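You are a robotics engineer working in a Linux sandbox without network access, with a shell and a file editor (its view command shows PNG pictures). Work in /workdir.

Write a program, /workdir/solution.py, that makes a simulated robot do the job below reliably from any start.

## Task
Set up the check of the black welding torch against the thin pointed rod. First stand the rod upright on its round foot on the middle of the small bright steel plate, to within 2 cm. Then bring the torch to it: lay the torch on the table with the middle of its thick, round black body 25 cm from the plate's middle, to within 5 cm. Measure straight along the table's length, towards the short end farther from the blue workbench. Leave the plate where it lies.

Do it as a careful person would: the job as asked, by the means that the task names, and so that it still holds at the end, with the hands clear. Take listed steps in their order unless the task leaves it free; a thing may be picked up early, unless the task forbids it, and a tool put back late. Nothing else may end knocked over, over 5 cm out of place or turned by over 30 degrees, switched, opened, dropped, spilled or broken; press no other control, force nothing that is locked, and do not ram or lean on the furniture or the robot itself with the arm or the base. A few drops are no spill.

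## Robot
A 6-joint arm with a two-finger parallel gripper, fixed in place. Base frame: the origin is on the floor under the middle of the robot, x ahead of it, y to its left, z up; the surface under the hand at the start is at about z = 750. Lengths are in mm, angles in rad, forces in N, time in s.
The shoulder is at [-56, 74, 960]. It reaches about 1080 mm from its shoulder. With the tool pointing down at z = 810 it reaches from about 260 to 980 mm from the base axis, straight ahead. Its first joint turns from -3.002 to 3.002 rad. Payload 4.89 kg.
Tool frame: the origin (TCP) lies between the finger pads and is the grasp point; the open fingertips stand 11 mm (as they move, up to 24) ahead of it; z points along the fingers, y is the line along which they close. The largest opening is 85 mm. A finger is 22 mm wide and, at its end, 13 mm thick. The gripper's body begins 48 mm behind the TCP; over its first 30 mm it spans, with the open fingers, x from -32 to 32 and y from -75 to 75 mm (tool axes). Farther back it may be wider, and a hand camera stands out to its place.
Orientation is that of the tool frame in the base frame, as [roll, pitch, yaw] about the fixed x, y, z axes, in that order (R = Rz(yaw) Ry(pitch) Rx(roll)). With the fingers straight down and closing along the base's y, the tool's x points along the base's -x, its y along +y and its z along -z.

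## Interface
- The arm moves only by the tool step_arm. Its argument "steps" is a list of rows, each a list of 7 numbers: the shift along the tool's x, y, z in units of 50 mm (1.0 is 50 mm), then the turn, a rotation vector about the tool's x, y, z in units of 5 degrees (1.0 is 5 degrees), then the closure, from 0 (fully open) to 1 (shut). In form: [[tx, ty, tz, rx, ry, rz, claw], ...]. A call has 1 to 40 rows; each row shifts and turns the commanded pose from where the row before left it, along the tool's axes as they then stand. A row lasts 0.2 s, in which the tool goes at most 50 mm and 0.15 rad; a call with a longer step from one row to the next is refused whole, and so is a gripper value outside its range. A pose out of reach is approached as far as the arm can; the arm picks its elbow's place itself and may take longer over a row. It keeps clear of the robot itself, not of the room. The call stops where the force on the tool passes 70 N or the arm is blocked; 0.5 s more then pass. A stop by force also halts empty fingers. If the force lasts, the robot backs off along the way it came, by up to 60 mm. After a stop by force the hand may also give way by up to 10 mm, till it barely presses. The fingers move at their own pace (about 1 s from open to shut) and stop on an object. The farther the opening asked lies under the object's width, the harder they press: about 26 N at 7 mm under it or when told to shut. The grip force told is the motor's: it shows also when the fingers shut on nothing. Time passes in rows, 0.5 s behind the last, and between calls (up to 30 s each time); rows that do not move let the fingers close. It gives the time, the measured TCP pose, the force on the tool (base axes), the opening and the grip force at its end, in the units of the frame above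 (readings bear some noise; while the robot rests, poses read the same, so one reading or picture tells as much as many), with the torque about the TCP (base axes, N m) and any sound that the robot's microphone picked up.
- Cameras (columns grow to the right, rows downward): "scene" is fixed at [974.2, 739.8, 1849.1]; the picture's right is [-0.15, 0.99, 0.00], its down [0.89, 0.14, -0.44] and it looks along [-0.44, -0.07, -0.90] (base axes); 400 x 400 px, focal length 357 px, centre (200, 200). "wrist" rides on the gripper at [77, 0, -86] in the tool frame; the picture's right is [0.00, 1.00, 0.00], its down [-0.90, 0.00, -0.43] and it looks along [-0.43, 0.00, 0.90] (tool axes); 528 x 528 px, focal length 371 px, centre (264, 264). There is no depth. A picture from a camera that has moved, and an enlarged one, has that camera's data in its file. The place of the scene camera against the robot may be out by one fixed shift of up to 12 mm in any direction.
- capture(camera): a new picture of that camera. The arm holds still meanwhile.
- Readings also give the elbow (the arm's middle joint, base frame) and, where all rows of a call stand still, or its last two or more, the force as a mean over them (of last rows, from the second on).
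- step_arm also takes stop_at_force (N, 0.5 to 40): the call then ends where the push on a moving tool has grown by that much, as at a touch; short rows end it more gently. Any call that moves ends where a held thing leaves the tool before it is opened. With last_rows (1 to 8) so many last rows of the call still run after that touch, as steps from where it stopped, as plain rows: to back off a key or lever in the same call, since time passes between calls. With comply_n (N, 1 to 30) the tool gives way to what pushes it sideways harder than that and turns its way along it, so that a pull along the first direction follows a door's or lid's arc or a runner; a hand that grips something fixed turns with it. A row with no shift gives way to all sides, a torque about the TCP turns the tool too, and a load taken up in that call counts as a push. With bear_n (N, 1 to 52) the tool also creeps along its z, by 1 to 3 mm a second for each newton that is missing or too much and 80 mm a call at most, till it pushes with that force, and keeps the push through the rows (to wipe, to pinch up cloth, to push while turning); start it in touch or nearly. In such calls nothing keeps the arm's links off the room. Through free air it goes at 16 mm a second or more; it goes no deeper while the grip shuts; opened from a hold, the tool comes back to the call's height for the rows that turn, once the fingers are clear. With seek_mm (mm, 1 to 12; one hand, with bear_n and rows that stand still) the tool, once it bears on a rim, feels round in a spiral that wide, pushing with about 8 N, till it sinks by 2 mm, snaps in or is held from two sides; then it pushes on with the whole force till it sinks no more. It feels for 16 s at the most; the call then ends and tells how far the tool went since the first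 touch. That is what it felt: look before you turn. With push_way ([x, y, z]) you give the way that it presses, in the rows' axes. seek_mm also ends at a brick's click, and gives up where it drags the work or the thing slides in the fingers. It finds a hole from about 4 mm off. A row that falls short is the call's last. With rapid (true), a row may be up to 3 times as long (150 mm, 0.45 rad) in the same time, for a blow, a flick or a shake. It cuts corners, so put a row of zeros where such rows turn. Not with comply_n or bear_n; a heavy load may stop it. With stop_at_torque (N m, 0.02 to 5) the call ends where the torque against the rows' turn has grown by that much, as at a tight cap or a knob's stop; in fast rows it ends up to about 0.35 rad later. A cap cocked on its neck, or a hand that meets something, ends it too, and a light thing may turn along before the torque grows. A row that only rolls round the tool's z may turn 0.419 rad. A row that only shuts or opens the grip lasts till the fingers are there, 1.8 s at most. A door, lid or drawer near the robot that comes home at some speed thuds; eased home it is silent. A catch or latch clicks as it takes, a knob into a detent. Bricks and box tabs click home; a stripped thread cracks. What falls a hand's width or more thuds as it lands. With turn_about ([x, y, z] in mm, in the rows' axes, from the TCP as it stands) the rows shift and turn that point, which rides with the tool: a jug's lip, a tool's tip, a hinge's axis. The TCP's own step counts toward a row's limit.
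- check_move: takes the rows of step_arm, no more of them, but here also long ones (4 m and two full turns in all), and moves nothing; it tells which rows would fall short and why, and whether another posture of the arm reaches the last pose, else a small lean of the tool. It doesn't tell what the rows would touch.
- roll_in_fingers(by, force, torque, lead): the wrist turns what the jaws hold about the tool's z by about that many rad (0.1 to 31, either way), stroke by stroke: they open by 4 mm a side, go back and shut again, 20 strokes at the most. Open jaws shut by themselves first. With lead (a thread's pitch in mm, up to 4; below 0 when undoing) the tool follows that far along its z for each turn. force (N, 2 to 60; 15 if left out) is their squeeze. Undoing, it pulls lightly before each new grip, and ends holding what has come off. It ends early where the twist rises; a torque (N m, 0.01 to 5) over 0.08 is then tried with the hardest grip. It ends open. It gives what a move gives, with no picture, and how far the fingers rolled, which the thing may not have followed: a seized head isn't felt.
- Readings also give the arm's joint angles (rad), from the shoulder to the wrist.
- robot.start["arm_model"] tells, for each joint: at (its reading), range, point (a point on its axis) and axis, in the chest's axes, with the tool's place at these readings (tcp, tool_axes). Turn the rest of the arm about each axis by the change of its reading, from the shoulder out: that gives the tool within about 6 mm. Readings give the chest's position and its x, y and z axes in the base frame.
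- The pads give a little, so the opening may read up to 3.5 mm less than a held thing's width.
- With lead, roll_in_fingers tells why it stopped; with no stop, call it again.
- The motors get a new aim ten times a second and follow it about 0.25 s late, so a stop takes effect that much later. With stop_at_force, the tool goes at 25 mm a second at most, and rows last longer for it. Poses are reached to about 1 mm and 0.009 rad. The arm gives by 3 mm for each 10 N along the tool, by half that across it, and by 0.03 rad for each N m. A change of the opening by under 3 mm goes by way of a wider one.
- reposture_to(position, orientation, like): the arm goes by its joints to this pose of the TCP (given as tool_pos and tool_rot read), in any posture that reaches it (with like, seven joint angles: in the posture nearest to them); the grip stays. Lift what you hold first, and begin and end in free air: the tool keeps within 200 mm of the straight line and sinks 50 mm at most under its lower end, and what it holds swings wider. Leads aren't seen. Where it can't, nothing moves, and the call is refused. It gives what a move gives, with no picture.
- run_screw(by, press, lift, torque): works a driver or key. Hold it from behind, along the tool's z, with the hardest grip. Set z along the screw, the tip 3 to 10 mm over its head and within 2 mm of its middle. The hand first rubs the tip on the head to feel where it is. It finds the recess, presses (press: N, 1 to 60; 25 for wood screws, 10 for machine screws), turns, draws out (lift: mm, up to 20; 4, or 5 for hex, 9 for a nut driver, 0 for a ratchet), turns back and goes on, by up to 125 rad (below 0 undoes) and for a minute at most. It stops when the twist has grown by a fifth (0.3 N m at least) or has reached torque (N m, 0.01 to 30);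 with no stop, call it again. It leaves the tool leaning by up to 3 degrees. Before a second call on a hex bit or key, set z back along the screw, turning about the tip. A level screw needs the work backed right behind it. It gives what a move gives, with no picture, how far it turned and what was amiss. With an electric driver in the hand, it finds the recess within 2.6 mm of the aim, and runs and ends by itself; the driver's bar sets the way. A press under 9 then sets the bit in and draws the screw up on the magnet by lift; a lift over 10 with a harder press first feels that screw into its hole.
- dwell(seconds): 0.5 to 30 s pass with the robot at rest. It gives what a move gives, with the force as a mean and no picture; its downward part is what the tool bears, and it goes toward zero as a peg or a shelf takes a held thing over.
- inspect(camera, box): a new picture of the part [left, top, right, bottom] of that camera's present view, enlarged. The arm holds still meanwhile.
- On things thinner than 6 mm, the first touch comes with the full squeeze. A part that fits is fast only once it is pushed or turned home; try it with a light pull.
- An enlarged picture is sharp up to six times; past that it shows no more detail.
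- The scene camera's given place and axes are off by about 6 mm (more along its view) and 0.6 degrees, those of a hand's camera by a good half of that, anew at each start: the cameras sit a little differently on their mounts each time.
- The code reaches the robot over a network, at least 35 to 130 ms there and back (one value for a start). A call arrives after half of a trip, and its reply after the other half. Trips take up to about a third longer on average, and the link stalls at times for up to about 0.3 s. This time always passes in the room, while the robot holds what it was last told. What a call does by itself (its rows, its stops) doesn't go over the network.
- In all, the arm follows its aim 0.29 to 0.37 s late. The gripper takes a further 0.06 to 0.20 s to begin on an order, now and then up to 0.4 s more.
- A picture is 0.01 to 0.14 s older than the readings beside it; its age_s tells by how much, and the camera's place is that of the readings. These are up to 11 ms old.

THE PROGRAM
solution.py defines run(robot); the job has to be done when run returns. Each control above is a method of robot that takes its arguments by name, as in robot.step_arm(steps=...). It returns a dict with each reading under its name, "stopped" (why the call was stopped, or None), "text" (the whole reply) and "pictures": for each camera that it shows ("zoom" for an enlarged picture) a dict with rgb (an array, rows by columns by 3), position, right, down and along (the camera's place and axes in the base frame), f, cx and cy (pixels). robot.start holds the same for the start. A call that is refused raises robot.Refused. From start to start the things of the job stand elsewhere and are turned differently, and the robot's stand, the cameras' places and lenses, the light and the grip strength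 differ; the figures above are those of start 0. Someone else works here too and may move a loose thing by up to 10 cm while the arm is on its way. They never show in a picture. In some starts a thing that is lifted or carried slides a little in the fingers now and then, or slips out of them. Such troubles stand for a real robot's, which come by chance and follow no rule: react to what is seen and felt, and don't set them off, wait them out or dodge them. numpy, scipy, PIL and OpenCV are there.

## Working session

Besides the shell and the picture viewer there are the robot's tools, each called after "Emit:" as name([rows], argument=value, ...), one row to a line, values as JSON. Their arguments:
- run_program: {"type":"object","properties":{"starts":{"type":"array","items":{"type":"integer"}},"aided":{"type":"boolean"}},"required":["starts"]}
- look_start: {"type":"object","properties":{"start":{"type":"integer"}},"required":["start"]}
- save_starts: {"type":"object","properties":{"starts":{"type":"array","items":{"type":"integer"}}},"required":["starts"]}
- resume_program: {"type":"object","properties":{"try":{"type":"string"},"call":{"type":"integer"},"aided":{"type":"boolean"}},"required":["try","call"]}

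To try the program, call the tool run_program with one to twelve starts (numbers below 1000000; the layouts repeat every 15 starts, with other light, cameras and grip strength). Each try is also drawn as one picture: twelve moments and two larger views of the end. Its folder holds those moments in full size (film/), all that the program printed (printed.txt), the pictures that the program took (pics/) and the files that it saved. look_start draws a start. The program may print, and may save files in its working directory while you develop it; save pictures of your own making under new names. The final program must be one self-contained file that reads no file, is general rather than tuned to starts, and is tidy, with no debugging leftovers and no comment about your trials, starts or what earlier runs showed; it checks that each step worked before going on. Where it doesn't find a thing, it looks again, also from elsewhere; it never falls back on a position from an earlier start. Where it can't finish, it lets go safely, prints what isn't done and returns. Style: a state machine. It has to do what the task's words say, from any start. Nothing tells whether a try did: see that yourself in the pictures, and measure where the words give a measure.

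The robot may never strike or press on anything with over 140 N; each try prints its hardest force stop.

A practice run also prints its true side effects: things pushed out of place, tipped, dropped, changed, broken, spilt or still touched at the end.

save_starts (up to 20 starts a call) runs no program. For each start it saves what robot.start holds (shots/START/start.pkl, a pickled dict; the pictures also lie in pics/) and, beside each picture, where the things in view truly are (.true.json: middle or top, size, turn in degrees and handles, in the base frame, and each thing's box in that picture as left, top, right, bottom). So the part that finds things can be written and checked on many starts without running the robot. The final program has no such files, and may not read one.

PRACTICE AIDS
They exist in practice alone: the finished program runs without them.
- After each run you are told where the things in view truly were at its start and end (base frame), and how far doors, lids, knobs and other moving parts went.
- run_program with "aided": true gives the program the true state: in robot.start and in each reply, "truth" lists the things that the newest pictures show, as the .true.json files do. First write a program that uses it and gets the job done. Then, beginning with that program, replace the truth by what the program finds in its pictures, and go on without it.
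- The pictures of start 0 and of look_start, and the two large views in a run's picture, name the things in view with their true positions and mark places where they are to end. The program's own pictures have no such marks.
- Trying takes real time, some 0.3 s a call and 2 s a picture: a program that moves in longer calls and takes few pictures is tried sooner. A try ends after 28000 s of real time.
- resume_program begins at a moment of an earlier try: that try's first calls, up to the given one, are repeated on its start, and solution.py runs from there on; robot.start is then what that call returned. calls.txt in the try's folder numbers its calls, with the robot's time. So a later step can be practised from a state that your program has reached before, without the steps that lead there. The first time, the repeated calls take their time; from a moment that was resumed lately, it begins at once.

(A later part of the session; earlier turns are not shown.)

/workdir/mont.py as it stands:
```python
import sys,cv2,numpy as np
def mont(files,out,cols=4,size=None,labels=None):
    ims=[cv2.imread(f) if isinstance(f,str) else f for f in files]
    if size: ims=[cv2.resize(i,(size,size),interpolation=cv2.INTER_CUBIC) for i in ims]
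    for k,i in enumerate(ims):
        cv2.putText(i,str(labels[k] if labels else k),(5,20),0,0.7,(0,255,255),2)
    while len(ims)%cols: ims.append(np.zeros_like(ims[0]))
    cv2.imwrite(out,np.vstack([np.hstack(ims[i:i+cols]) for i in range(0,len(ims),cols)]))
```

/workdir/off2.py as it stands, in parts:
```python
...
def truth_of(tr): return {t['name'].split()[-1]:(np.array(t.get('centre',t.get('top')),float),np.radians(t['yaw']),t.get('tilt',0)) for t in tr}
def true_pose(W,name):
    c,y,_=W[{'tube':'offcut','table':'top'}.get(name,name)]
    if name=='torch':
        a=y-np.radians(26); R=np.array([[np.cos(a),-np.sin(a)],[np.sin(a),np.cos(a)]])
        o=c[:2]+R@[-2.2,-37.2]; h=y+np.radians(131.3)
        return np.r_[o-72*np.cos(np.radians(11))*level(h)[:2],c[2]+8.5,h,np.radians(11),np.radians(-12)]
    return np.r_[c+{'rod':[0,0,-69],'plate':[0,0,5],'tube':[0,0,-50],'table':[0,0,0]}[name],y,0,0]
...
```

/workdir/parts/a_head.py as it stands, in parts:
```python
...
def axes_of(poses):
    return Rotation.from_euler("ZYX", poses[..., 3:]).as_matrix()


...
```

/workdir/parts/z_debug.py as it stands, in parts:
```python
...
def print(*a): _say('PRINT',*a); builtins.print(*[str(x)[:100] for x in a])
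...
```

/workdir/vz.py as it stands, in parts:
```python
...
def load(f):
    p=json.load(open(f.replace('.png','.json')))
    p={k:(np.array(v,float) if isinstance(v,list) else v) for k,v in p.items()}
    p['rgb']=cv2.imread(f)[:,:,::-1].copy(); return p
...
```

```bash
cd /workdir && cat parts/d_job.py
```

```text
# -------------------------------------------------------------------------------- the job

TORCH_DISTANCE = 250.0
ROD_TOLERANCE, TORCH_TOLERANCE = 12.0, 30.0    # tighter than asked, as the cameras err a little
CARRY_HEIGHT = 35.0
MOST_TROUBLES, MOST_STEPS = 10, 100

# Along the table and across it from its middle, and the heading and the lean in degrees.
# The first and the last stop look out over the table's ends.
SURVEY_STOPS = ((150, 0, -90, 50), (230, -120, -35, -8), (0, -120, 0, -20), (-230, -120, 35, -8), (0, 0, 90, 50))


@dataclass
class Grip:
    """A way to hold a thing."""
    point: np.ndarray     # where it is held, in its own axes
    lean: float           # of the hand, likewise
    depth: float          # how far that point lies ahead of the TCP
    width: float          # what the fingers shut on
    opening: float        # the fingers' opening to come and go with
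    stand_offs: tuple     # the stops on that way, each (back, up)
    touch: float          # the force that tells of a touch

    def on(self, pose):
        """The hand pose that holds a thing which has this pose."""
        return backed_off(hand_pose(pose[:3] + axes_of(pose) @ self.point, pose[3], self.lean - pose[4]), self.depth)

    def origin(self, hand):
        """Where the thing's origin is when the hand holds it from this pose."""
        return backed_off(hand, -self.depth)[:3] - axes_of(np.r_[hand[:4], self.lean - hand[4], 0]) @ self.point

    def hands(self, pose):
        """The hand poses that are needed to pick the thing up at this pose, or to put it there."""
        hand = self.on(pose)
        return [hand, shifted(hand, CARRY_HEIGHT * UP)] + [backed_off(hand, *way) for way in self.stand_offs]


def shaft_grip(lean):
    return Grip(92 * UP, lean, depth=6, width=6, opening=45, stand_offs=((120, 0), (55, 0)), touch=4)


def collar_grip():
    return Grip(np.array([76.5, 0, 0]), np.radians(-42.5), depth=-2.5, width=35, opening=62,
                stand_offs=((80, 120), (25, 75)), touch=8)


def best(options, score, trouble):
    scores = [score(option) for option in options]
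    require(np.isfinite(max(scores)), trouble)
    return options[int(np.argmax(scores))]


class State(Enum):
    FIND_TABLE = auto()
    SURVEY = auto()
    CHECK_ROD = auto()
    PICK_ROD = auto()
    PLACE_ROD = auto()
    CHECK_TORCH = auto()
    PICK_TORCH = auto()
    PLACE_TORCH = auto()
    RECOVER = auto()
    GIVE_UP = auto()
    DONE = auto()


class Job:
    """The state machine. Each state is the method of its name, and returns the next state."""

    def __init__(self, robot):
        self.robot, self.arm = robot, Arm(robot)
        self.cameras = Cameras(robot, self.arm)
        self.plate, self.torch = Plate(), Torch()
        self.rod, self.tube = Rod(self.plate), Tube(self.torch)
        self.things = (self.plate, self.torch, self.rod, self.tube)
        self.away = None         # along the table, away from the workbench
        self.held = self.grip = self.pick_height = None
        self.rod_is_set = False
        self.troubles = 0

    def run(self):
        state = State.FIND_TABLE
        for step in itertools.count():
            if state is State.DONE:
                return
            if self.troubles > MOST_TROUBLES or step > MOST_STEPS:
                state = State.GIVE_UP
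            try:
                state = getattr(self, state.name.lower())()
            except (Trouble, self.robot.Refused) as trouble:
                print(f"{state.name}: {trouble}")
                self.troubles += 1
                state = State.RECOVER

    # ---- states

    def find_table(self):
        if self.troubles:
            self.arm.go(self.arm.within_reach(shifted(self.arm.pose, 2 * self.aside())), NO_BALLS)
        self.arm.table = find_table([self.cameras.capture("scene"), self.cameras.capture("wrist")])
        return State.SURVEY

    def survey(self):
        """Looks over the whole table and past its ends, and finds the workbench and the things."""
        arm, table = self.arm, self.arm.table
        out = min(table[3] + np.pi / 2, table[3] - np.pi / 2, key=lambda h: abs(wrap(h - arm.outward(table))))
        along, across = level(out - np.pi / 2), level(out)
        views = []
        for x, y, turn, lean in SURVEY_STOPS:
            point = table[:3] + x * along + y * across + 440 * UP + self.aside()
            arm.opening = FULL_OPENING
            arm.go(arm.within_reach(hand_pose(point, out + np.radians(turn), np.radians(lean))), self.obstacles())
            views += self.cameras.look(table[:3] + np.sign(turn) * 270 * along, 450)
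        arm.table = self.cameras.calibrate(views, table)
        if self.away is None:
            first, last = (workbench_evidence(view, arm.table) for view in (views[0], views[-2]))
            require(max(first, last) > 3 * min(first, last) + 0.002, "the workbench is not in sight")
            length = level(arm.table[3])
            self.away = length * np.sign(length @ along) * np.sign(last - first)
        for thing in self.things:
            require(thing.find(views, arm.table) or thing is self.tube, f"the {thing.name} is not in sight")
        return State.CHECK_ROD

    def check_rod(self):
        self.rod_is_set = False
        views = self.overlook(self.rod)
        self.plate.track(views, self.arm.table)
        self.see(self.rod, views)
        self.rod_is_set = apart(self.rod.pose, self.plate.pose) < ROD_TOLERANCE
        return State.CHECK_TORCH if self.rod_is_set else State.PICK_ROD

    def pick_rod(self):
        """Takes the rod by its shaft, with a lean that also suits the plate."""
        def score(grip):
            return (sum(max(self.comfort(self.rod, grip, pose) for pose in self.upright_poses(spot))
                        for spot in (self.rod.pose, self.plate.pose)) - 25 * abs(grip.lean - 0.6))

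        grips = [shaft_grip(lean) for lean in np.radians([15, 25, 35, 45, 52, 57, 62])]
        grip = best(grips, score, "the rod cannot be brought to the plate")
        self.rod.pose = self.best_upright_pose(grip, self.rod.pose)
        if not self.grasp(self.rod, grip):
            return State.CHECK_ROD
        self.peel_rod()
        self.lift()
        return State.PLACE_ROD

    def place_rod(self):
        """Stops short of the plate to see it and the rod in the hand, then stands the rod on it."""
        self.refit_grip(self.glance(self.plate))
        for short, height in ((115, CARRY_HEIGHT - Plate.height), (0, 20)):
            goal = self.best_upright_pose(self.grip, self.plate.pose)
            self.carry(shifted(goal, height * UP - short * level(goal[3])))
            views = self.cameras.look(self.plate.pose, 230)
            self.see(self.plate, views)
            self.refit_grip(views)
        if apart(goal, self.plate.pose) > 15:
            return State.PLACE_ROD
        self.carry(np.r_[self.plate.pose[:3] + 15 * UP, goal[3:]])
        self.set_down()
        return State.CHECK_ROD

    def check_torch(self):
        self.see(self.torch, self.overlook(self.torch))
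        if apart(self.torch.pose, self.torch_goal()) > TORCH_TOLERANCE:
            return State.PICK_TORCH
        self.glance(self.plate)
        if (apart(self.rod.pose, self.plate.pose) > ROD_TOLERANCE + 5
                or apart(self.torch.pose, self.torch_goal()) > TORCH_TOLERANCE + 5):
            return State.CHECK_ROD
        print("The rod stands on the middle of the plate, and the torch lies 25 cm from it.")
        return State.DONE

    def pick_torch(self):
        grip = collar_grip()
        require(np.isfinite(self.comfort(self.torch, grip, self.torch.pose)), "the torch cannot be reached")
        if not self.grasp(self.torch, grip):
            return State.CHECK_TORCH
        self.lift()
        return State.PLACE_TORCH

    def place_torch(self):
        """Lays the torch at its goal, turned so that its neck keeps off the plate and the rod."""
        def score(pose):
            room = placed(Torch.balls, pose)
            gap = min(gaps(room, self.obstacles(self.torch)), -TABLE.outside(self.arm.table, room).max() - 20)
            return (self.comfort(self.torch, self.grip, pose) + (3 * min(gap, 45) if gap > 10 else -np.inf)
                    - 30 * abs(wrap(pose[3] - self.torch.pose[3])))

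        self.glance(self.plate)
        poses = poses_at(self.torch_goal()[None], self.torch.pose[3] + headings_every(10), *self.torch.pose[4:])
        goal = best(poses, score, "there is no room for the torch")
        self.carry(shifted(goal, CARRY_HEIGHT * UP))
        self.glance(self.plate)
        if apart(goal, self.torch_goal()) > 15:
            return State.PLACE_TORCH
        self.set_down()
        return State.CHECK_ROD

    def recover(self):
        if self.held:
            self.set_down()
        return State.FIND_TABLE if self.away is None else State.SURVEY

    def give_up(self):
        with suppress(Trouble, self.robot.Refused):
            if self.held:
                self.set_down()
        if not self.rod_is_set:
            print("Not done: standing the rod on the middle of the plate.")
        print("Not done: laying the torch 25 cm from the plate.")
        return State.DONE

    # ---- looking

    def aside(self):
        """A shift of the places to look from, another one after each trouble."""
        return min(self.troubles, 1) * 70 * level(2.4 * self.troubles)

    def see(self, thing, views):
        require(thing.track(views, self.arm.table), f"the {thing.name} is not in sight")

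    def overlook(self, thing):
        """Holds the hand's camera over a thing, and returns both cameras' views of it."""
        def hand(lean, turn):
            pose = hand_pose(thing.pose[:3], self.arm.outward(thing.pose) + turn, lean)
            return shifted(pose, 40 * UP - hand_axes(pose) @ [-37, 0, 276])

        hands = [hand(lean, 0.3 * np.sin(2.4 * self.troubles)) for lean in np.radians([15, 30, 0, 45, -15, 55])]
        self.arm.opening = FULL_OPENING
        self.arm.go(best(hands, lambda pose: self.arm.comfort(pose, self.obstacles(), FULL_OPENING),
                         f"the {thing.name} is out of reach"), self.obstacles())
        return self.cameras.look(thing.pose, 230)

    def glance(self, thing):
        """Brings up to date what the cameras see from here, between the hand and a thing."""
        middle = (self.arm.point + thing.pose[:3]) / 2
        views = self.cameras.look(middle, apart(middle, thing.pose) + 200)
        for other in self.things:
            if other is not self.held:
                other.track(views, self.arm.table)
        return views

    def refit_grip(self, views):
        """Follows the rod where it has slid or swung in the fingers."""
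        arm, grip, rod = self.arm, self.grip, self.rod
        point = arm.point + grip.depth * arm.axes[:, 2]
        if rod.track_in_hand(views, point, arm.pose[3], np.linalg.norm(grip.point)):
            grip.point, grip.lean = (point - rod.pose[:3]) @ axes_of(rod.pose), arm.pose[4] + rod.pose[4]
            arm.take_up(rod.room())
            require(grip.point[2] < 118, "the rod hangs by its tip")

    # ---- planning

    def obstacles(self, but=None):
        return np.vstack([thing.room() for thing in self.things if thing is not but])

    def torch_goal(self):
        return np.r_[(self.plate.pose[:3] + TORCH_DISTANCE * self.away)[:2], self.arm.table[2] + Torch.height]

    def comfort(self, thing, grip, pose):
        return self.arm.comfort(grip.hands(pose), self.obstacles(thing), grip.opening)

    def upright_poses(self, spot):
        """The rod's poses on a spot, from the one that faces away from the robot."""
        turns = np.radians([0, -15, 15, -35, 35, -60, 60, -90, 90])
        return poses_at(spot[None, :3], self.arm.outward(spot) + turns)

    def best_upright_pose(self, grip, spot):
        return best(self.upright_poses(spot),
                    lambda pose: self.comfort(self.rod, grip, pose) - 12 * abs(pose[3] - self.arm.outward(spot)),
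                    "the rod cannot be held upright there")

    # ---- handling

    def holds(self):
        return abs(self.arm.reading["opening"] - self.grip.width) < 0.5 * self.grip.width

    def grasp(self, thing, grip):
        """Closes in on a thing by stages and grips it. Returns False if it moves away meanwhile."""
        arm, planned = self.arm, thing.pose
        far, near = grip.stand_offs
        arm.opening = FULL_OPENING
        arm.go(backed_off(grip.on(planned), *far), self.obstacles())
        self.see(thing, self.cameras.look(planned, 180))
        if apart(thing.pose, planned) > 15:
            return False
        arm.opening, planned, hand = grip.opening, thing.pose, grip.on(thing.pose)
        arm.slide(backed_off(hand, *near), 20)
        if thing.track(self.cameras.look(planned, 180), arm.table) and apart(thing.pose, planned) > 10:
            arm.slide(backed_off(hand, *far), 20)
            return False
        thing.pose = planned
        if arm.feel(hand, 5, grip.touch):
            self.draw_back(grip)
            raise Trouble(f"the hand met something on its way to the {thing.name}")
        arm.set_fingers(0)
        self.held, self.grip, self.pick_height = thing, grip, hand[2]
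        require(self.holds(), f"the fingers missed the {thing.name}")
        arm.take_up(thing.room())
        return True

    def peel_rod(self):
        """The foot clings to steel too hard for a straight pull: tips it over its rim first."""
        rim = self.rod.pose[:3] + Rod.foot_radius * level(self.rod.pose[3])
        tipped = [thing_pose(rim + 0.3 * degrees * UP, self.rod.pose[3], np.radians(degrees)) for degrees in range(1, 8)]
        self.arm.travel([self.grip.on(shifted(pose, -Rod.foot_radius * axes_of(pose)[:, 0])) for pose in tipped])

    def lift(self):
        thing = self.held
        self.arm.slide(shifted(self.grip.on(thing.pose), CARRY_HEIGHT * UP), 7)
        require(abs(self.arm.weigh() - thing.weight) < 3 and self.holds(), f"the {thing.name} does not hang free")

    def carry(self, pose):
        """Brings the held thing to this pose."""
        self.arm.carry(self.grip.on(pose), self.obstacles(self.held), self.grip.touch)
        require(self.holds(), f"the {self.held.name} slipped out")

    def set_down(self):
        """Lowers what is held till its weight is borne, lets go and draws the hand back."""
        arm, grip, thing = self.arm, self.grip, self.held
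        arm.weigh()
        if self.holds():
            arm.feel(shifted(arm.pose, (self.pick_height - 20 - arm.point[2]) * UP), 1.5, grip.touch)
            for _ in range(12):
                if arm.weigh() < 1.5:
                    break
                arm.slide(shifted(arm.pose, -2 * UP), 1)
        arm.set_fingers(grip.opening)
        self.held, arm.load = None, NO_BALLS
        thing.pose = thing.resting(grip.origin(arm.pose), arm.pose[3], arm.table)
        self.draw_back(grip)

    def draw_back(self, grip):
        hand = self.arm.pose
        for way in reversed(grip.stand_offs):
            self.arm.slide(backed_off(hand, *way), 15)


def run(robot):
    Job(robot).run()
```

```bash
cd /workdir && cat parts/z_debug.py; cat off2.py; cat showlog.py; cat score.py; cat build.sh
```

```text
# ======================= development only =======================
import builtins, pickle, time, traceback
_OUT=[]; _LOG=[]; _W={}; _J={}
def _say(*a): _OUT.append(' '.join(str(x) for x in a))
def print(*a): _say('PRINT',*a); builtins.print(*[str(x)[:100] for x in a])
def _true(name):
    k={'tube':'offcut'}.get(name,name)
    if k not in _W: return None
    c,y,t=_W[k]
    if name=='torch':
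        a=y-np.radians(26); R=np.array([[np.cos(a),-np.sin(a)],[np.sin(a),np.cos(a)]])
        o=c[:2]+R@[-2.2,-37.2]; h=y+np.radians(131.3)
        return np.r_[o-72*np.cos(np.radians(11))*level(h)[:2],c[2]+8.5,h]
    return np.r_[c+{'rod':[0,0,-69],'plate':[0,0,5],'tube':[0,0,-50]}[name],y]
class _Spy:
    def __init__(s,r): s.r=r; s.start=r.start; s.Refused=r.Refused; s.n=0; s.note(r.start,'start')
    def note(s,rep,tag):
        for t in rep.get('truth') or []:
            n=t['name'].split()[-1]; c=np.array(t.get('centre',t.get('top')),float)
            held=_J.get('j') and _J['j'].held and _J['j'].held.name==n
            if n in _W and n!='nozzle' and not held and (np.linalg.norm(c-_W[n][0])>4 or abs(t.get('tilt',0)-_W[n][2])>3): _say(f'      truth: {n} {_W[n][0]}->{c} yaw {t["yaw"]} tilt {t.get("tilt")}')
            _W[n]=(c,np.radians(t['yaw']),t.get('tilt',0))
    def __getattr__(s,name):
        def call(**k):
            rep=getattr(s.r,name)(**k); s.n+=1; s.note(rep,name)
            if name in('capture','inspect'):
                pic=list(rep['pictures'].values())[0]
                _LOG.append((f"{s.n}_{_J.get('state')}"+('_zoom' if k['camera']=='scene' else ''),pic,{q:v for q,v in _J['j'].arm.reading.items() if q!='pictures'},rep.get('truth') or []))
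            elif name=='check_move':
                if 'short' in rep['text']: _say('    check_move',rep['text'][:150])
            elif name=='dwell': _say(f'    #{s.n} weigh {-rep["mean force"][2]:.1f} z {rep["tool_pos"][2]} open {rep["opening"]}')
            else:
                extra=[l for l in rep['text'].split('\n') if 'sound' in l.lower() or 'heard' in l.lower() or 'out of reach' in l]
                _say(f'    #{s.n} t={rep["clock"]} rows {len(k["steps"])} ->',rep['tool_pos'],'open',rep['opening'],'F',rep['wrist_force'],(rep['stopped'] or '')[:70],*extra)
            return rep
        return call
def _wrap_thing(fn):
    orig=getattr(Thing,fn,None) or getattr(Rod,fn)
    def f(self,*a,**k):
        _J['m']=[]; t0=time.process_time(); old=self.pose; r=orig(self,*a,**k); T=_true(self.name); e=''
        if T is not None and self.pose is not None:
            c=self.pose[:3]+(69*(axes_of(self.pose)[:,2]-UP) if self.name=='rod' else 0)
            e=f'err {np.round(c-T[:3])}'+(f' {np.degrees(wrap(self.pose[3]-T[3])):.0f}deg' if self.name=='torch' else '')+(f' tilt {np.degrees(self.pose[4]):.0f}/{_W["rod"][2]}' if self.name=='rod' else '')
            if np.linalg.norm(c-T[:3])>8: e+=' BAD'
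        _say(f'  {fn} {self.name} {r} m={np.round(_J["m"],2)}',None if self.pose is None else np.round(np.r_[self.pose[:3],np.degrees(self.pose[3:])]),e,f'{time.process_time()-t0:.1f}s')
        return r
    setattr(Thing if hasattr(Thing,fn) else Rod,fn,f)
for _f in ('find','track','track_in_hand'): _wrap_thing(_f)
_refine=Shape.refine
def _r(self,*a):
    p,m=_refine(self,*a); _J.setdefault('m',[]).append(m)
    if self is TABLE: _say('  table',np.round(p,2),round(m,2),_W.get('top'))
    return p,m
Shape.refine=_r
_we=workbench_evidence
def workbench_evidence(*a):
    e=_we(*a); _say('  bench',round(float(e),4)); return e
def _wrap_state(n):
    orig=getattr(Job,n)
    def f(self):
        _J['state']=n; _say('STATE',n); _J.setdefault('states',[]).append(n); return orig(self)
    setattr(Job,n,f)
for _s in State:
    if hasattr(Job,_s.name.lower()): _wrap_state(_s.name.lower())
def run(robot):
    np.set_printoptions(suppress=True,linewidth=200)
    pickle.dump(robot.start,open('start.pkl','wb'))
    j=_J['j']=Job(_Spy(robot))
    try:
        (globals().get('_test') or Job.run)(j)
    except Exception:
        _say(traceback.format_exc()); builtins.print(traceback.format_exc()[-400:])
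    finally:
        pickle.dump(_LOG,open('log.pkl','wb')); pickle.dump((j.cameras.errors,j.arm.table[2]),open('cal.pkl','wb'))
        open('out.txt','w').write('\n'.join(_OUT)+'\n')
        builtins.print(len(_J.get('states',[])),'states;',sum('BAD' in l for l in _OUT),'BAD; cpu',round(time.process_time()))
"""offline harness for the assembled program"""
import pickle,glob,time,sys,os,types,numpy as np,cv2
from mont import mont
np.set_printoptions(suppress=True,linewidth=200,precision=2)
src=''.join(open(f'parts/{p}.py').read() for p in ('a_head','b_see','c_move','d_job'))
S=types.ModuleType('S'); sys.modules['S']=S; exec(compile(src,'S','exec'),S.__dict__)
globals().update({k:v for k,v in S.__dict__.items() if not k.startswith('__')})
class Fake:
    Refused=KeyError
    def __init__(s,start): s.start=start
def truth_of(tr): return {t['name'].split()[-1]:(np.array(t.get('centre',t.get('top')),float),np.radians(t['yaw']),t.get('tilt',0)) for t in tr}
def true_pose(W,name):
    c,y,_=W[{'tube':'offcut','table':'top'}.get(name,name)]
    if name=='torch':
        a=y-np.radians(26); R=np.array([[np.cos(a),-np.sin(a)],[np.sin(a),np.cos(a)]])
        o=c[:2]+R@[-2.2,-37.2]; h=y+np.radians(131.3)
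        return np.r_[o-72*np.cos(np.radians(11))*level(h)[:2],c[2]+8.5,h,np.radians(11),np.radians(-12)]
    return np.r_[c+{'rod':[0,0,-69],'plate':[0,0,5],'tube':[0,0,-50],'table':[0,0,0]}[name],y,0,0]
class Run:
    def __init__(s,d):
        s.d=d; s.start=pickle.load(open(d+'/start.pkl','rb')); s.log=pickle.load(open(d+'/log.pkl','rb'))
        s.job=Job(Fake(s.start)); s.arm=s.job.arm; s.err,s.z=pickle.load(open(d+'/cal.pkl','rb'))
        s.Ws=[]; W=truth_of(s.start.get('truth') or [])
        for l in s.log: W.update(truth_of(l[3])); s.Ws.append(dict(W))
        for w in s.Ws:
            for k,v in W.items(): w.setdefault(k,v)
        s.tags=[l[0] for l in s.log]
        if 'top' in W: s.table=s.arm.table=true_pose(W,'table')
    def idx(s,word): return [i for i,t in enumerate(s.tags) if word in t]
    def view(s,i):
        l=s.log[i]; cam='scene' if l[0].endswith('zoom') else 'wrist'; s.arm.reading=l[2]
        v=View(l[1],cam,s.arm.balls(),s.err[cam]); v.rgb=l[1]['rgb']; v.tag=l[0]; return v
    def survey(s): return [s.view(i) for i in s.idx('survey')[:10]]
    def at(s,i):
        for t in s.job.things:
            try: t.pose=true_pose(s.Ws[i],t.name)
            except KeyError: t.pose=None
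        return s.job
def crop(view,shape,pose,half=70,size=330,mid=(0,0,0),dots=True):
    A=axes_of(pose); c=pose[:3]+A@np.array(mid,float); u=view.pixels(c)
    if not np.isfinite(u).all(): return np.zeros((size,size,3),np.uint8)
    k=size/(2*half*view.focal/np.linalg.norm(c-view.eye))
    im=np.ascontiguousarray(view.rgb[:,:,::-1]).copy(); im[~view.open]=im[~view.open]//2+np.array([0,0,60],np.uint8)
    im=cv2.warpAffine(im,np.array([[k,0,size/2-k*(u[0]-.5)],[0,k,size/2-k*(u[1]-.5)]]),(size,size),flags=cv2.INTER_CUBIC)
    p,n=shape.outline(((view.eye-pose[:3])@A)[None]); p=pose[:3]+np.reshape(p,(-1,3))@A.T
    for (x,y),t in zip((view.pixels(p)-u)*k+size/2,shape.tone):
        if dots and np.isfinite(x) and abs(x)<1e4 and abs(y)<1e4: cv2.circle(im,(int(x*16),int(y*16)),22,{1:(0,255,0),-1:(0,0,255),0:(0,255,255)}[int(t)],-1,cv2.LINE_AA,4)
    return im
import pickle,sys
from mont import *
L=pickle.load(open(sys.argv[1]+'/log.pkl','rb'))
sel=L if len(sys.argv)<3 else [l for l in L if l[0] in sys.argv[2:]]
mont([np.ascontiguousarray(l[1]['rgb'][:,:,::-1]) for l in sel],'v/a.png',cols=5 if len(sel)>9 else 4,size=400 if len(sel)>9 else 500,labels=[l[0] for l in sel])
from off2 import *
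for d in sorted(sum((glob.glob(a) for a in sys.argv[1:]),[])):
    L=pickle.load(open(d+'/log.pkl','rb')); W={}
    for l in L: W.update(truth_of(l[3]))
    try:
        P,T,R=(true_pose(W,n) for n in ('plate','torch','rod')); ax=level(W['top'][1])
        print(d[5:].ljust(14),f'rod {apart(P,R):.0f} mm tilt {W["rod"][2]}  torch along {(T-P)[:3]@ax:.0f} across {(T-P)[:3]@np.cross(UP,ax):.0f}')
    except KeyError as e: print(d,e)
#!/bin/sh
# usage: build.sh [extra parts]
cd /workdir; cat parts/a_head.py parts/b_see.py parts/c_move.py parts/d_job.py "$@" > solution.py
python3 -c "import sys; sys.dont_write_bytecode=True; import solution" && wc -l solution.py
```

```bash
cd /workdir && ls runs/022_start30 runs/022_start30/film; grep -n -A60 'STATE check_torch' runs/022_start30/out.txt | cut -c1-190 | head -120; cat runs/022_start30/printed.txt | tail
```

```text
runs/022_start30:
cal.pkl
calls.txt
film
film.png
log.pkl
out.txt
pics
printed.txt
solution.py
start.pkl

runs/022_start30/film:
00_0s.png
01_6s.png
02_20s.png
03_55s.png
04_66s.png
05_86s.png
06_93s.png
07_106s.png
08_121s.png
09_160s.png
10_179s.png
11_193s.png
52:STATE check_torch
53-    #62 t=112.8 rows 14 -> [678.7, 475.6, 1093.1] open 84.7 F [0.2, -0.8, -0.1] 
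54-  track torch True m=[0.65 0.65] [756. 542. 798. 157.  12. -14.] err [-2.  3.  0.] -1deg 2.9s
55-STATE pick_torch
56-    #66 t=121.2 rows 20 -> [630.6, 596.5, 948.7] open 84.7 F [-0.1, 0.3, 0.8] 
57-  track torch True m=[0.66 0.66] [757. 543. 798. 158.  12. -14.] err [-1.  3.  0.] 0deg 2.6s
58-    #69 t=126.1 rows 5 -> [671.0, 579.1, 870.6] open 62.0 F [0.2, 0.2, 0.1] 
59-  track torch True m=[0.6 0.6] [758. 543. 798. 158.  12. -14.] err [-0.  3.  0.] 1deg 2.2s
60-    #72 t=133.4 rows 19 -> [689.0, 571.9, 781.2] open 62.0 F [0.2, -1.0, -0.4] 
61-    #73 t=135.7 rows 1 -> [688.6, 571.7, 781.3] open 35.3 F [-2.8, -1.0, 0.6] 
62-    #74 t=137.5 rows 5 -> [690.1, 570.7, 814.9] open 35.3 F [-0.1, 0.6, -11.8] 
63-    #75 weigh 12.8 z 815.1 open 35.3
64-STATE place_torch
65-  track plate True m=[0.67 0.67] [ 209. 1025.  760.  134.    0.    0.] err [0. 1. 0.] 0.2s
66-  track rod True m=[0.48 0.48] [ 208. 1023.  760.   82.    0.    0.] err [-1.  1.  0.] tilt 0/0 0.2s
67-  track tube True m=[0.57 0.57] [222. 436. 750.   0.   0.   0.] err [-1.  1.  0.] 0.0s
68-    #79 t=159.5 rows 24 -> [312.9, 837.9, 816.1] open 35.5 F [0.3, 0.0, -12.3] 
69-  track plate True m=[0.67 0.67] [ 209. 1025.  760.  135.    0.    0.] err [0. 1. 0.] 0.2s
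70-  track rod True m=[0.56 0.56] [ 208. 1023.  760.   82.    0.    0.] err [-1.  1.  0.] tilt 0/0 0.3s
71-  track tube False m=[0. 0.] [222. 436. 750.   0.   0.   0.] err [-1.  1.  0.] 0.0s
72-    #82 weigh 12.8 z 815.6 open 35.5
73-    #83 t=166.9 rows 37 -> [312.7, 838.5, 789.8] open 35.5 F [-0.9, 0.8, -8.7] stopped in row 22: the force on the tool changed by as much as was ask
74-    #84 weigh 9.1 z 790.4 open 35.5
75-    #85 t=169.6 rows 2 -> [312.7, 838.9, 789.6] open 35.5 F [-1.8, -1.2, -5.4] 
76-    #86 weigh 4.0 z 789.3 open 35.5
77-    #87 t=172.3 rows 2 -> [312.3, 838.2, 788.5] open 35.5 F [-1.5, 1.6, -0.3] 
78-    #88 weigh 0.2 z 788.2 open 35.5
79-    #89 t=176.8 rows 1 -> [311.1, 837.7, 787.3] open 62.4 F [1.9, -1.7, -0.3]  out of reach, approached as far as the arm can: row 1 (row 1: the arm can't take that pose from this posture
80-    #90 t=179.1 rows 7 -> [292.5, 836.2, 874.5] open 61.9 F [0.2, 0.3, 0.0] 
81-    #91 t=181.3 rows 7 -> [245.3, 828.6, 950.7] open 61.9 F [-0.2, -0.5, -0.3] 
82-STATE check_rod
83-    #93 t=186.7 rows 22 -> [182.8, 854.2, 1021.6] open 85.1 F [0.9, 0.3, 0.4] 
84-  track plate True m=[0.86 0.86] [ 209. 1024.  760.  135.    0.    0.] err [ 0. -0.  0.] 0.1s
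85-  track rod True m=[0.7 0.7] [ 208. 1022.  760.   82.    0.    0.] err [-1.  0.  0.] tilt 0/0 0.3s
86:STATE check_torch
87-    #97 t=189.6 rows 5 -> [345.0, 748.9, 1094.8] open 85.1 F [0.2, 0.4, -0.1] 
88-  track torch True m=[0.39 0.37] [380. 829. 798. 183.  12. -14.] err [-2.  5. -7.] 0deg BAD 2.4s
89-  track plate True m=[0.86 0.86] [ 210. 1025.  760.  134.    0.    0.] err [1. 1. 0.] 0.2s
90-  track torch True m=[0.4 0.4] [380. 828. 798. 182.  12. -14.] err [-2.  4. -7.] -0deg 1.8s
91-  track rod True m=[0.61 0.61] [ 210. 1023.  760.   82.    0.    0.] err [1. 1. 0.] tilt 0/0 0.3s
92-  track tube False m=[0.   0.12] [222. 436. 750.   0.   0.   0.] err [-1.  1.  0.] 0.0s
93-PRINT The rod stands on the middle of the plate, and the torch lies 25 cm from it.
The rod stands on the middle of the plate, and the torch lies 25 cm from it.
11 states; 1 BAD; cpu 58
```

View /workdir/runs/022_start30/film.png

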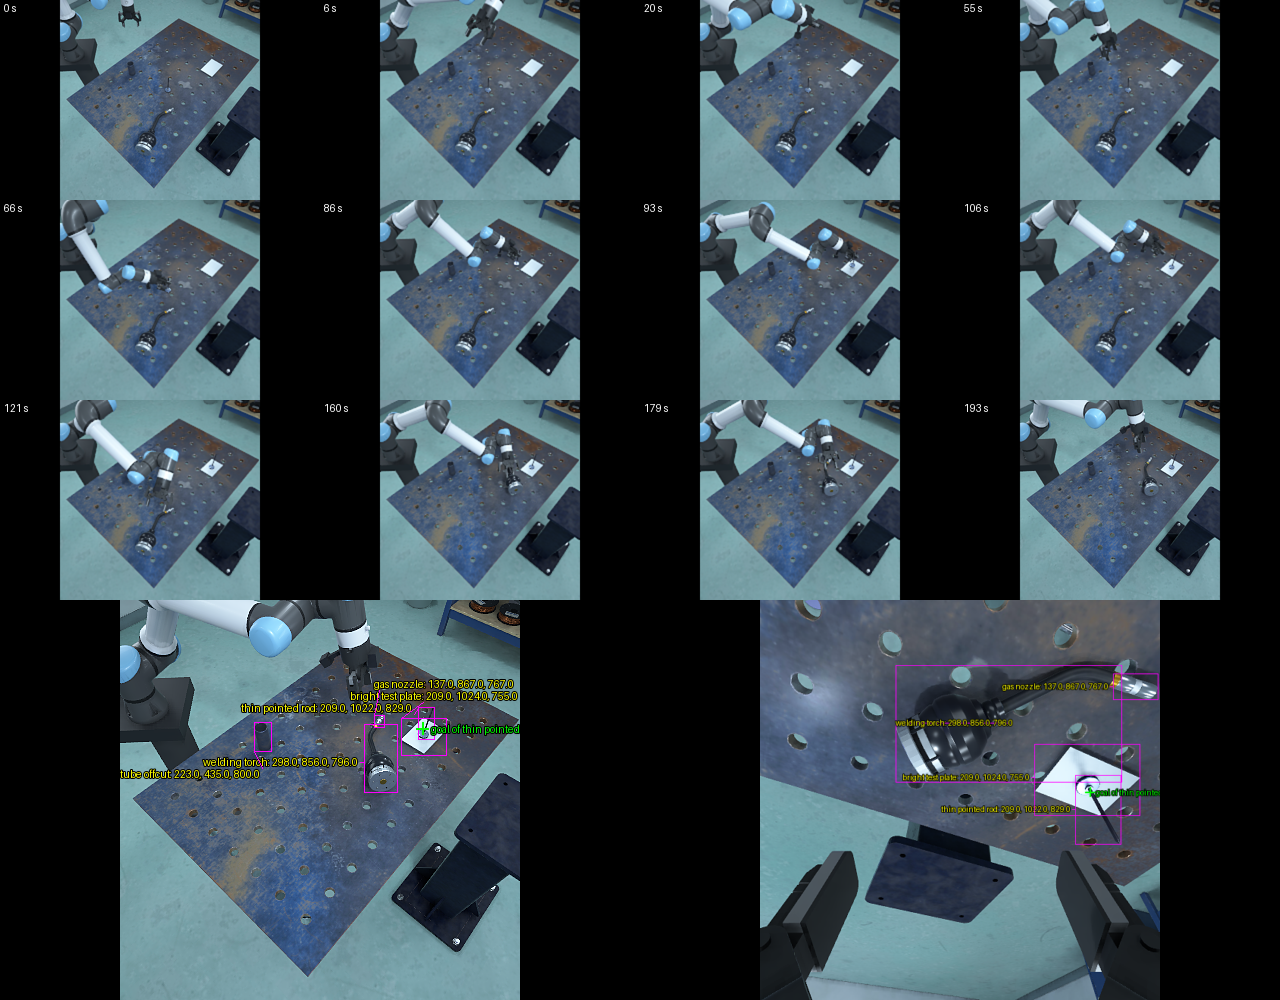

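```bash
cd /workdir && grep '#89' runs/022_start30/out.txt; grep -l 'out of reach' runs/0*/out.txt; python3 - <<'E'
import pickle,numpy as np,cv2
from mont import mont
L=pickle.load(open('runs/022_start30/log.pkl','rb'))
print([l[0] for l in L])
for l in L[-8:]:
    print(l[0],[(t['name'],t.get('centre'),t.get('size'),t['yaw'],t.get('tilt')) for t in l[3] if 'torch' in t['name'] or 'nozzle' in t['name']])
print([(t['name'],t.get('centre'),t.get('size'),t['yaw'],t.get('tilt')) for t in L[1][3]])
sel=[L[3],L[-10],L[-8],L[-7],L[-5],L[-4],L[-3],L[-1]]
mont([np.ascontiguousarray(l[1]['rgb'][:,:,::-1]) for l in sel],'v/a.png',cols=4,size=500,labels=[l[0] for l in sel])
E
```

```text
    #89 t=176.8 rows 1 -> [311.1, 837.7, 787.3] open 62.4 F [1.9, -1.7, -0.3]  out of reach, approached as far as the arm can: row 1 (row 1: the arm can't take that pose from this posture; short by 0.0 mm and 0.052 rad)
runs/022_start30/out.txt
runs/022_start34/out.txt
runs/022_start37/out.txt
['1_find_table_zoom', '2_find_table', '5_survey', '6_survey_zoom', '9_survey', '10_survey_zoom', '13_survey', '14_survey_zoom', '17_survey', '18_survey_zoom', '21_survey', '22_survey_zoom', '25_check_rod', '26_check_rod_zoom', '29_pick_rod', '30_pick_rod_zoom', '32_pick_rod', '33_pick_rod_zoom', '39_place_rod', '40_place_rod_zoom', '43_place_rod', '44_place_rod_zoom', '47_place_rod', '48_place_rod_zoom', '59_check_rod', '60_check_rod_zoom', '63_check_torch', '64_check_torch_zoom', '67_pick_torch', '68_pick_torch_zoom', '70_pick_torch', '71_pick_torch_zoom', '76_place_torch', '77_place_torch_zoom', '80_place_torch', '81_place_torch_zoom', '94_check_rod', '95_check_rod_zoom', '98_check_torch', '99_check_torch_zoom', '100_check_torch', '101_check_torch_zoom']
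80_place_torch [('welding torch', [303.0, 872.0, 824.0], [214.0, 98.0, 328.0], 55.0, 89), ('gas nozzle', [139.0, 871.0, 813.0], [20.0, 20.0, 52.0], 55.0, 89)]
81_place_torch_zoom [('welding torch', [303.0, 872.0, 823.0], [214.0, 98.0, 328.0], 55.0, 89), ('gas nozzle', [139.0, 871.0, 813.0], [20.0, 20.0, 52.0], 55.0, 89)]
94_check_rod [('welding torch', [298.0, 856.0, 796.0], [214.0, 98.0, 328.0], 51.0, 82), ('gas nozzle', [137.0, 867.0, 767.0], [20.0, 20.0, 52.0], 51.0, 82)]
95_check_rod_zoom [('welding torch', [298.0, 856.0, 796.0], [214.0, 98.0, 328.0], 51.0, 82), ('gas nozzle', [137.0, 867.0, 767.0], [20.0, 20.0, 52.0], 51.0, 82)]
98_check_torch [('welding torch', [298.0, 856.0, 796.0], [214.0, 98.0, 328.0], 51.0, 82), ('gas nozzle', [137.0, 867.0, 767.0], [20.0, 20.0, 52.0], 51.0, 82)]
99_check_torch_zoom [('welding torch', [298.0, 856.0, 796.0], [214.0, 98.0, 328.0], 51.0, 82), ('gas nozzle', [137.0, 867.0, 767.0], [20.0, 20.0, 52.0], 51.0, 82)]
100_check_torch [('welding torch', [298.0, 856.0, 796.0], [214.0, 98.0, 328.0], 51.0, 82), ('gas nozzle', [137.0, 867.0, 767.0], [20.0, 20.0, 52.0], 51.0, 82)]
101_check_torch_zoom [('welding torch', [298.0, 856.0, 796.0], [214.0, 98.0, 328.0], 51.0, 82), ('gas nozzle', [137.0, 867.0, 767.0], [20.0, 20.0, 52.0], 51.0, 82)]
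[('thin pointed rod', [390.0, 683.0, 819.0], [40.0, 40.0, 137.0], -45.0, 0), ('bright test plate', [209.0, 1025.0, 755.0], [150.0, 100.0, 10.0], -45.0, 0), ('welding torch', [695.0, 604.0, 789.0], [214.0, 98.0, 328.0], 26.0, 92), ('welding table top', None, [1160.0, 760.0], -45.0, None), ('tube offcut', [223.0, 435.0, 800.0], [48.0, 46.0, 100.0], -45.0, 0)]
```

View /workdir/v/a.png

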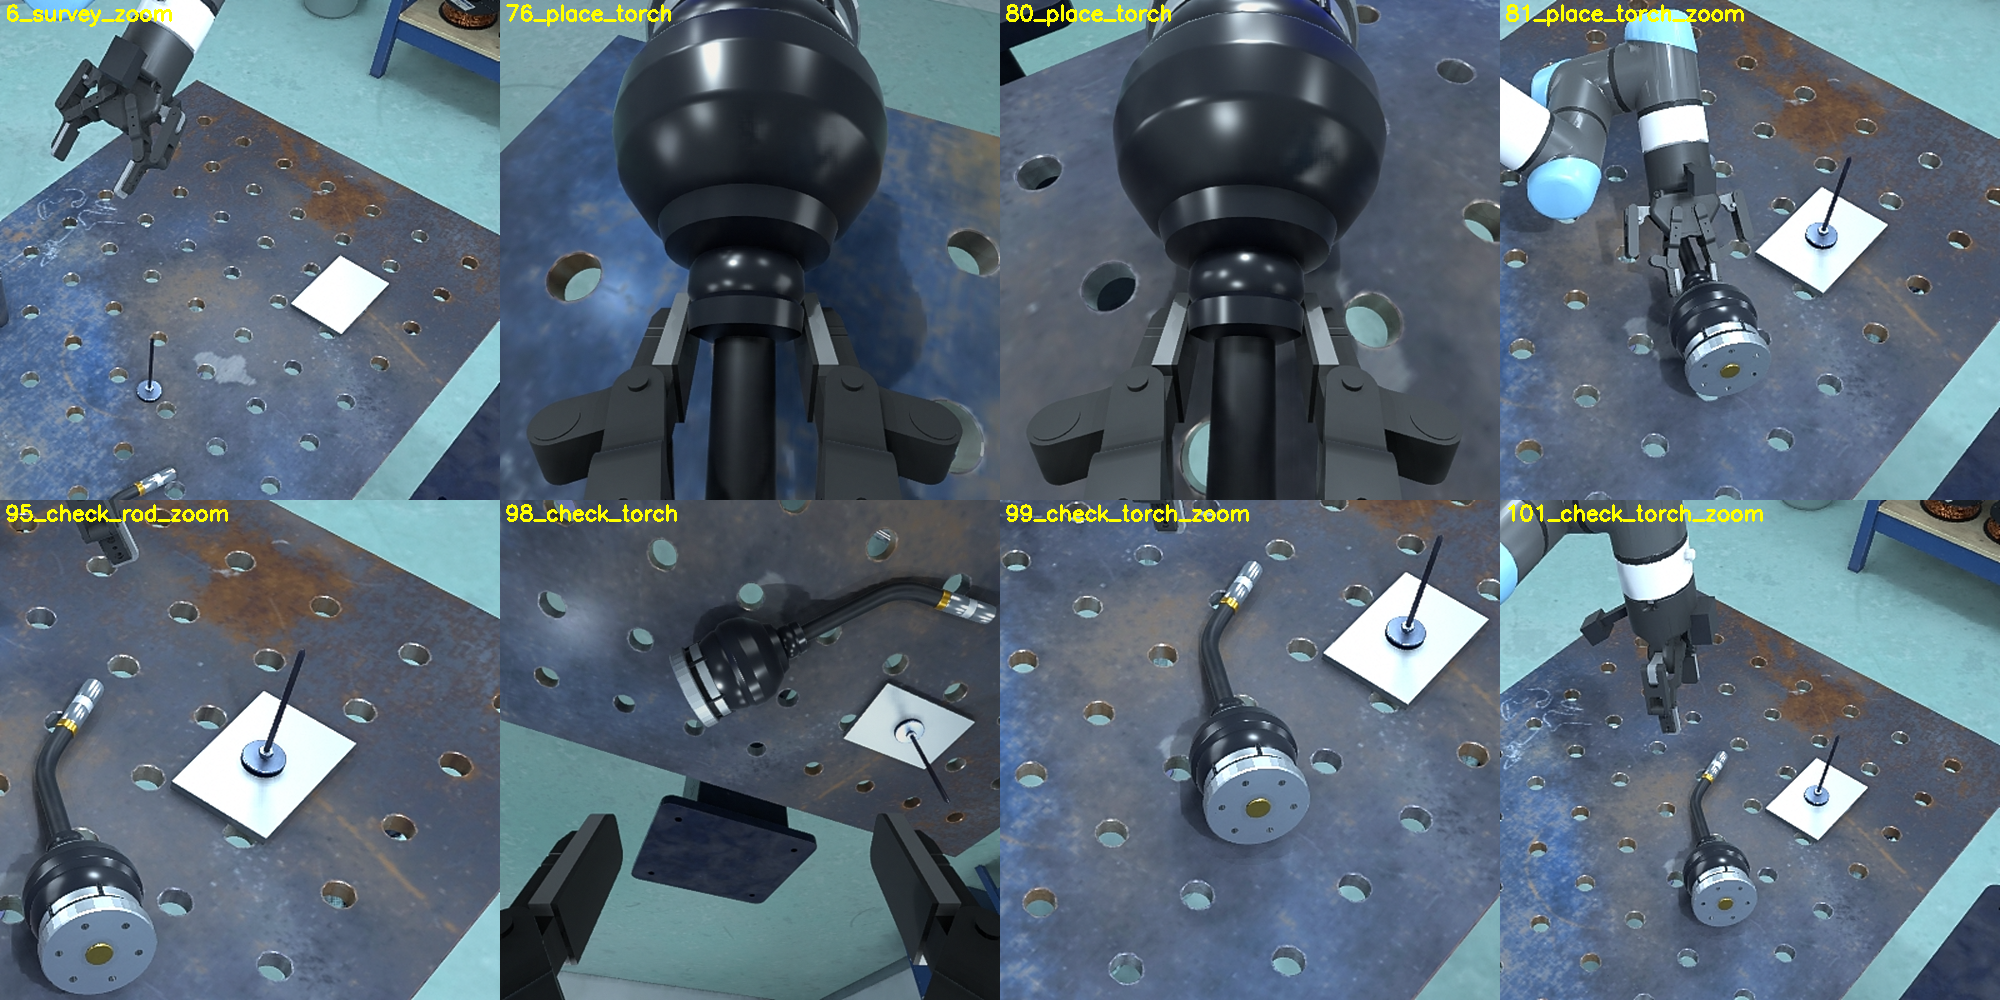

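```bash
cd /workdir && cat > ends.py <<'E'
from off2 import *
import re
for d in sorted(sum((glob.glob(a) for a in sys.argv[1:]),[])):
    try: L=pickle.load(open(d+'/log.pkl','rb'))
    except Exception: continue
    seq=[];W={}
    for l in L:
        W.update(truth_of(l[3]))
        t={x['name'].split()[-1]:x for x in l[3]}
        if 'torch' in t: seq.append((l[0],t['torch'],t.get('nozzle')))
    if 'top' not in W or not seq: continue
    f=lambda s:f"z{s[1]['centre'][2]:.0f} t{s[1]['tilt']} y{s[1]['yaw']:.0f} n{s[2]['centre'][2] if s[2] else 0:.0f}"
    held=[s for s in seq if 'place_torch' in s[0]]
    if not held: continue
    T=true_pose(W,'torch'); tb=true_pose(W,'table'); loc=(T[:3]-tb[:3])@axes_of(tb)
    o=open(d+'/out.txt').read(); o=o[o.rfind('STATE pick_torch'):]
    zs=re.findall(r'rows 1 -> \[[^\]]*, ([\d.]+)\]',o)
    print(d[5:].ljust(13),f(seq[0]),'|',f(held[-1]),'|',f(seq[-1]),'| moved',np.round(np.array(seq[-1][1]['centre'])-held[-1][1]['centre'])[:2],'table xy',loc[:2].round(),zs[:2])
E
python3 ends.py 'runs/01[5-9]*' 'runs/02*'
```

```text
015_start17   z789 t92 y26 n0 | z820 t89 y45 n801 | z789 t92 y46 n761 | moved [-1. -2.] table xy [ 35. -20.] ['779.0', '779.6']
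016_start18   z789 t92 y26 n761 | z816 t92 y56 n804 | z789 t92 y56 n761 | moved [-3. -8.] table xy [-125.  203.] ['779.5', '787.6']
016_start19   z789 t92 y-19 n761 | z823 t88 y10 n812 | z789 t92 y11 n761 | moved [-2.  1.] table xy [-60. 145.] ['780.6', '782.2']
016_start20   z789 t92 y26 n0 | z827 t91 y55 n805 | z789 t92 y55 n761 | moved [-1.  0.] table xy [-64. 185.] ['777.1', '775.5']
016_start21   z789 t92 y26 n0 | z823 t87 y45 n814 | z789 t92 y47 n761 | moved [-8. -1.] table xy [ 70. 225.] ['781.3', '783.2']
016_start22   z789 t92 y26 n0 | z820 t91 y56 n805 | z789 t92 y56 n761 | moved [-3. -3.] table xy [-124.  125.] ['778.7', '783.9']
016_start23   z789 t92 y-19 n761 | z828 t83 y0 n819 | z789 t92 y3 n0 | moved [-1.  8.] table xy [ -82. -178.] ['780.6', '787.2']
016_start24   z789 t92 y26 n761 | z824 t81 y45 n824 | z788 t92 y48 n760 | moved [-8.  4.] table xy [ 27. 229.] ['782.4', '794.1']
016_start25   z789 t92 y26 n761 | z825 t88 y55 n813 | z789 t92 y57 n761 | moved [-7. -2.] table xy [129.  27.] ['781.2', '784.4']
016_start26   z789 t92 y26 n761 | z822 t87 y56 n809 | z789 t92 y57 n761 | moved [-5.  4.] table xy [-127.   59.] ['781.4', '785.5']
016_start27   z789 t92 y-19 n0 | z825 t88 y11 n814 | z789 t92 y12 n761 | moved [-4.  3.] table xy [ 86. 187.] ['780.8', '782.5']
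016_start28   z789 t92 y26 n761 | z819 t91 y56 n801 | z789 t92 y56 n761 | moved [0. 1.] table xy [86. 89.] ['779.3', '781.6']
016_start29   z789 t92 y26 n761 | z822 t86 y45 n818 | z789 t92 y46 n761 | moved [-6.  2.] table xy [-68. 176.] ['784.6', '790.6']
019_start18   z789 t92 y26 n761 | z825 t90 y54 n813 | z789 t92 y55 n761 | moved [-5. -2.] table xy [-125.  202.] ['779.6', '783.6']
019_start24   z789 t92 y26 n761 | z823 t88 y55 n812 | z789 t92 y56 n761 | moved [-4. -1.] table xy [ 33. 219.] ['780.8', '783.6']
019_start28   z789 t92 y26 n761 | z823 t88 y54 n812 | z789 t92 y55 n761 | moved [-5. -2.] table xy [88. 88.] ['781.7', '785.8']
022_start23   z789 t92 y-19 n761 | z827 t87 y0 n818 | z789 t92 y1 n761 | moved [-3.  5.] table xy [ -82. -185.] ['781.2', '785.8']
022_start30   z789 t92 y26 n0 | z823 t89 y55 n813 | z796 t82 y51 n767 | moved [ -5. -16.] table xy [-13. 153.] ['781.3', '787.3']
022_start31   z789 t92 y-19 n0 | z824 t90 y11 n813 | z789 t92 y11 n761 | moved [-6.  1.] table xy [-106. -119.] ['779.2', '784.3']
022_start32   z789 t92 y26 n0 | z824 t88 y45 n811 | z789 t92 y46 n761 | moved [-4.  0.] table xy [ 38. -18.] ['780.3', '782.6']
022_start33   z789 t92 y26 n761 | z825 t88 y55 n812 | z789 t92 y56 n761 | moved [-4. -2.] table xy [-129.  202.] ['779.9', '782.5']
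022_start34   z789 t92 y-19 n761 | z826 t82 y10 n821 | z789 t92 y13 n761 | moved [-2.  7.] table xy [-62. 151.] ['781.1', '788.5']
022_start35   z789 t92 y26 n0 | z823 t88 y56 n810 | z789 t92 y57 n761 | moved [-2.  1.] table xy [-69. 188.] ['780.5', '782.2']
022_start36   z789 t92 y26 n0 | z824 t88 y55 n813 | z789 t92 y56 n761 | moved [-4. -1.] table xy [ 72. 224.] ['781.9', '785.5']
022_start37   z789 t92 y26 n761 | z822 t88 y55 n808 | z789 t92 y57 n761 | moved [-4. -1.] table xy [-127.  126.] ['779.5', '780.7']
022_start38   z789 t92 y-19 n761 | z822 t89 y1 n812 | z789 t92 y1 n761 | moved [-5.  3.] table xy [ -81. -188.] ['780.3', '785.8']
```

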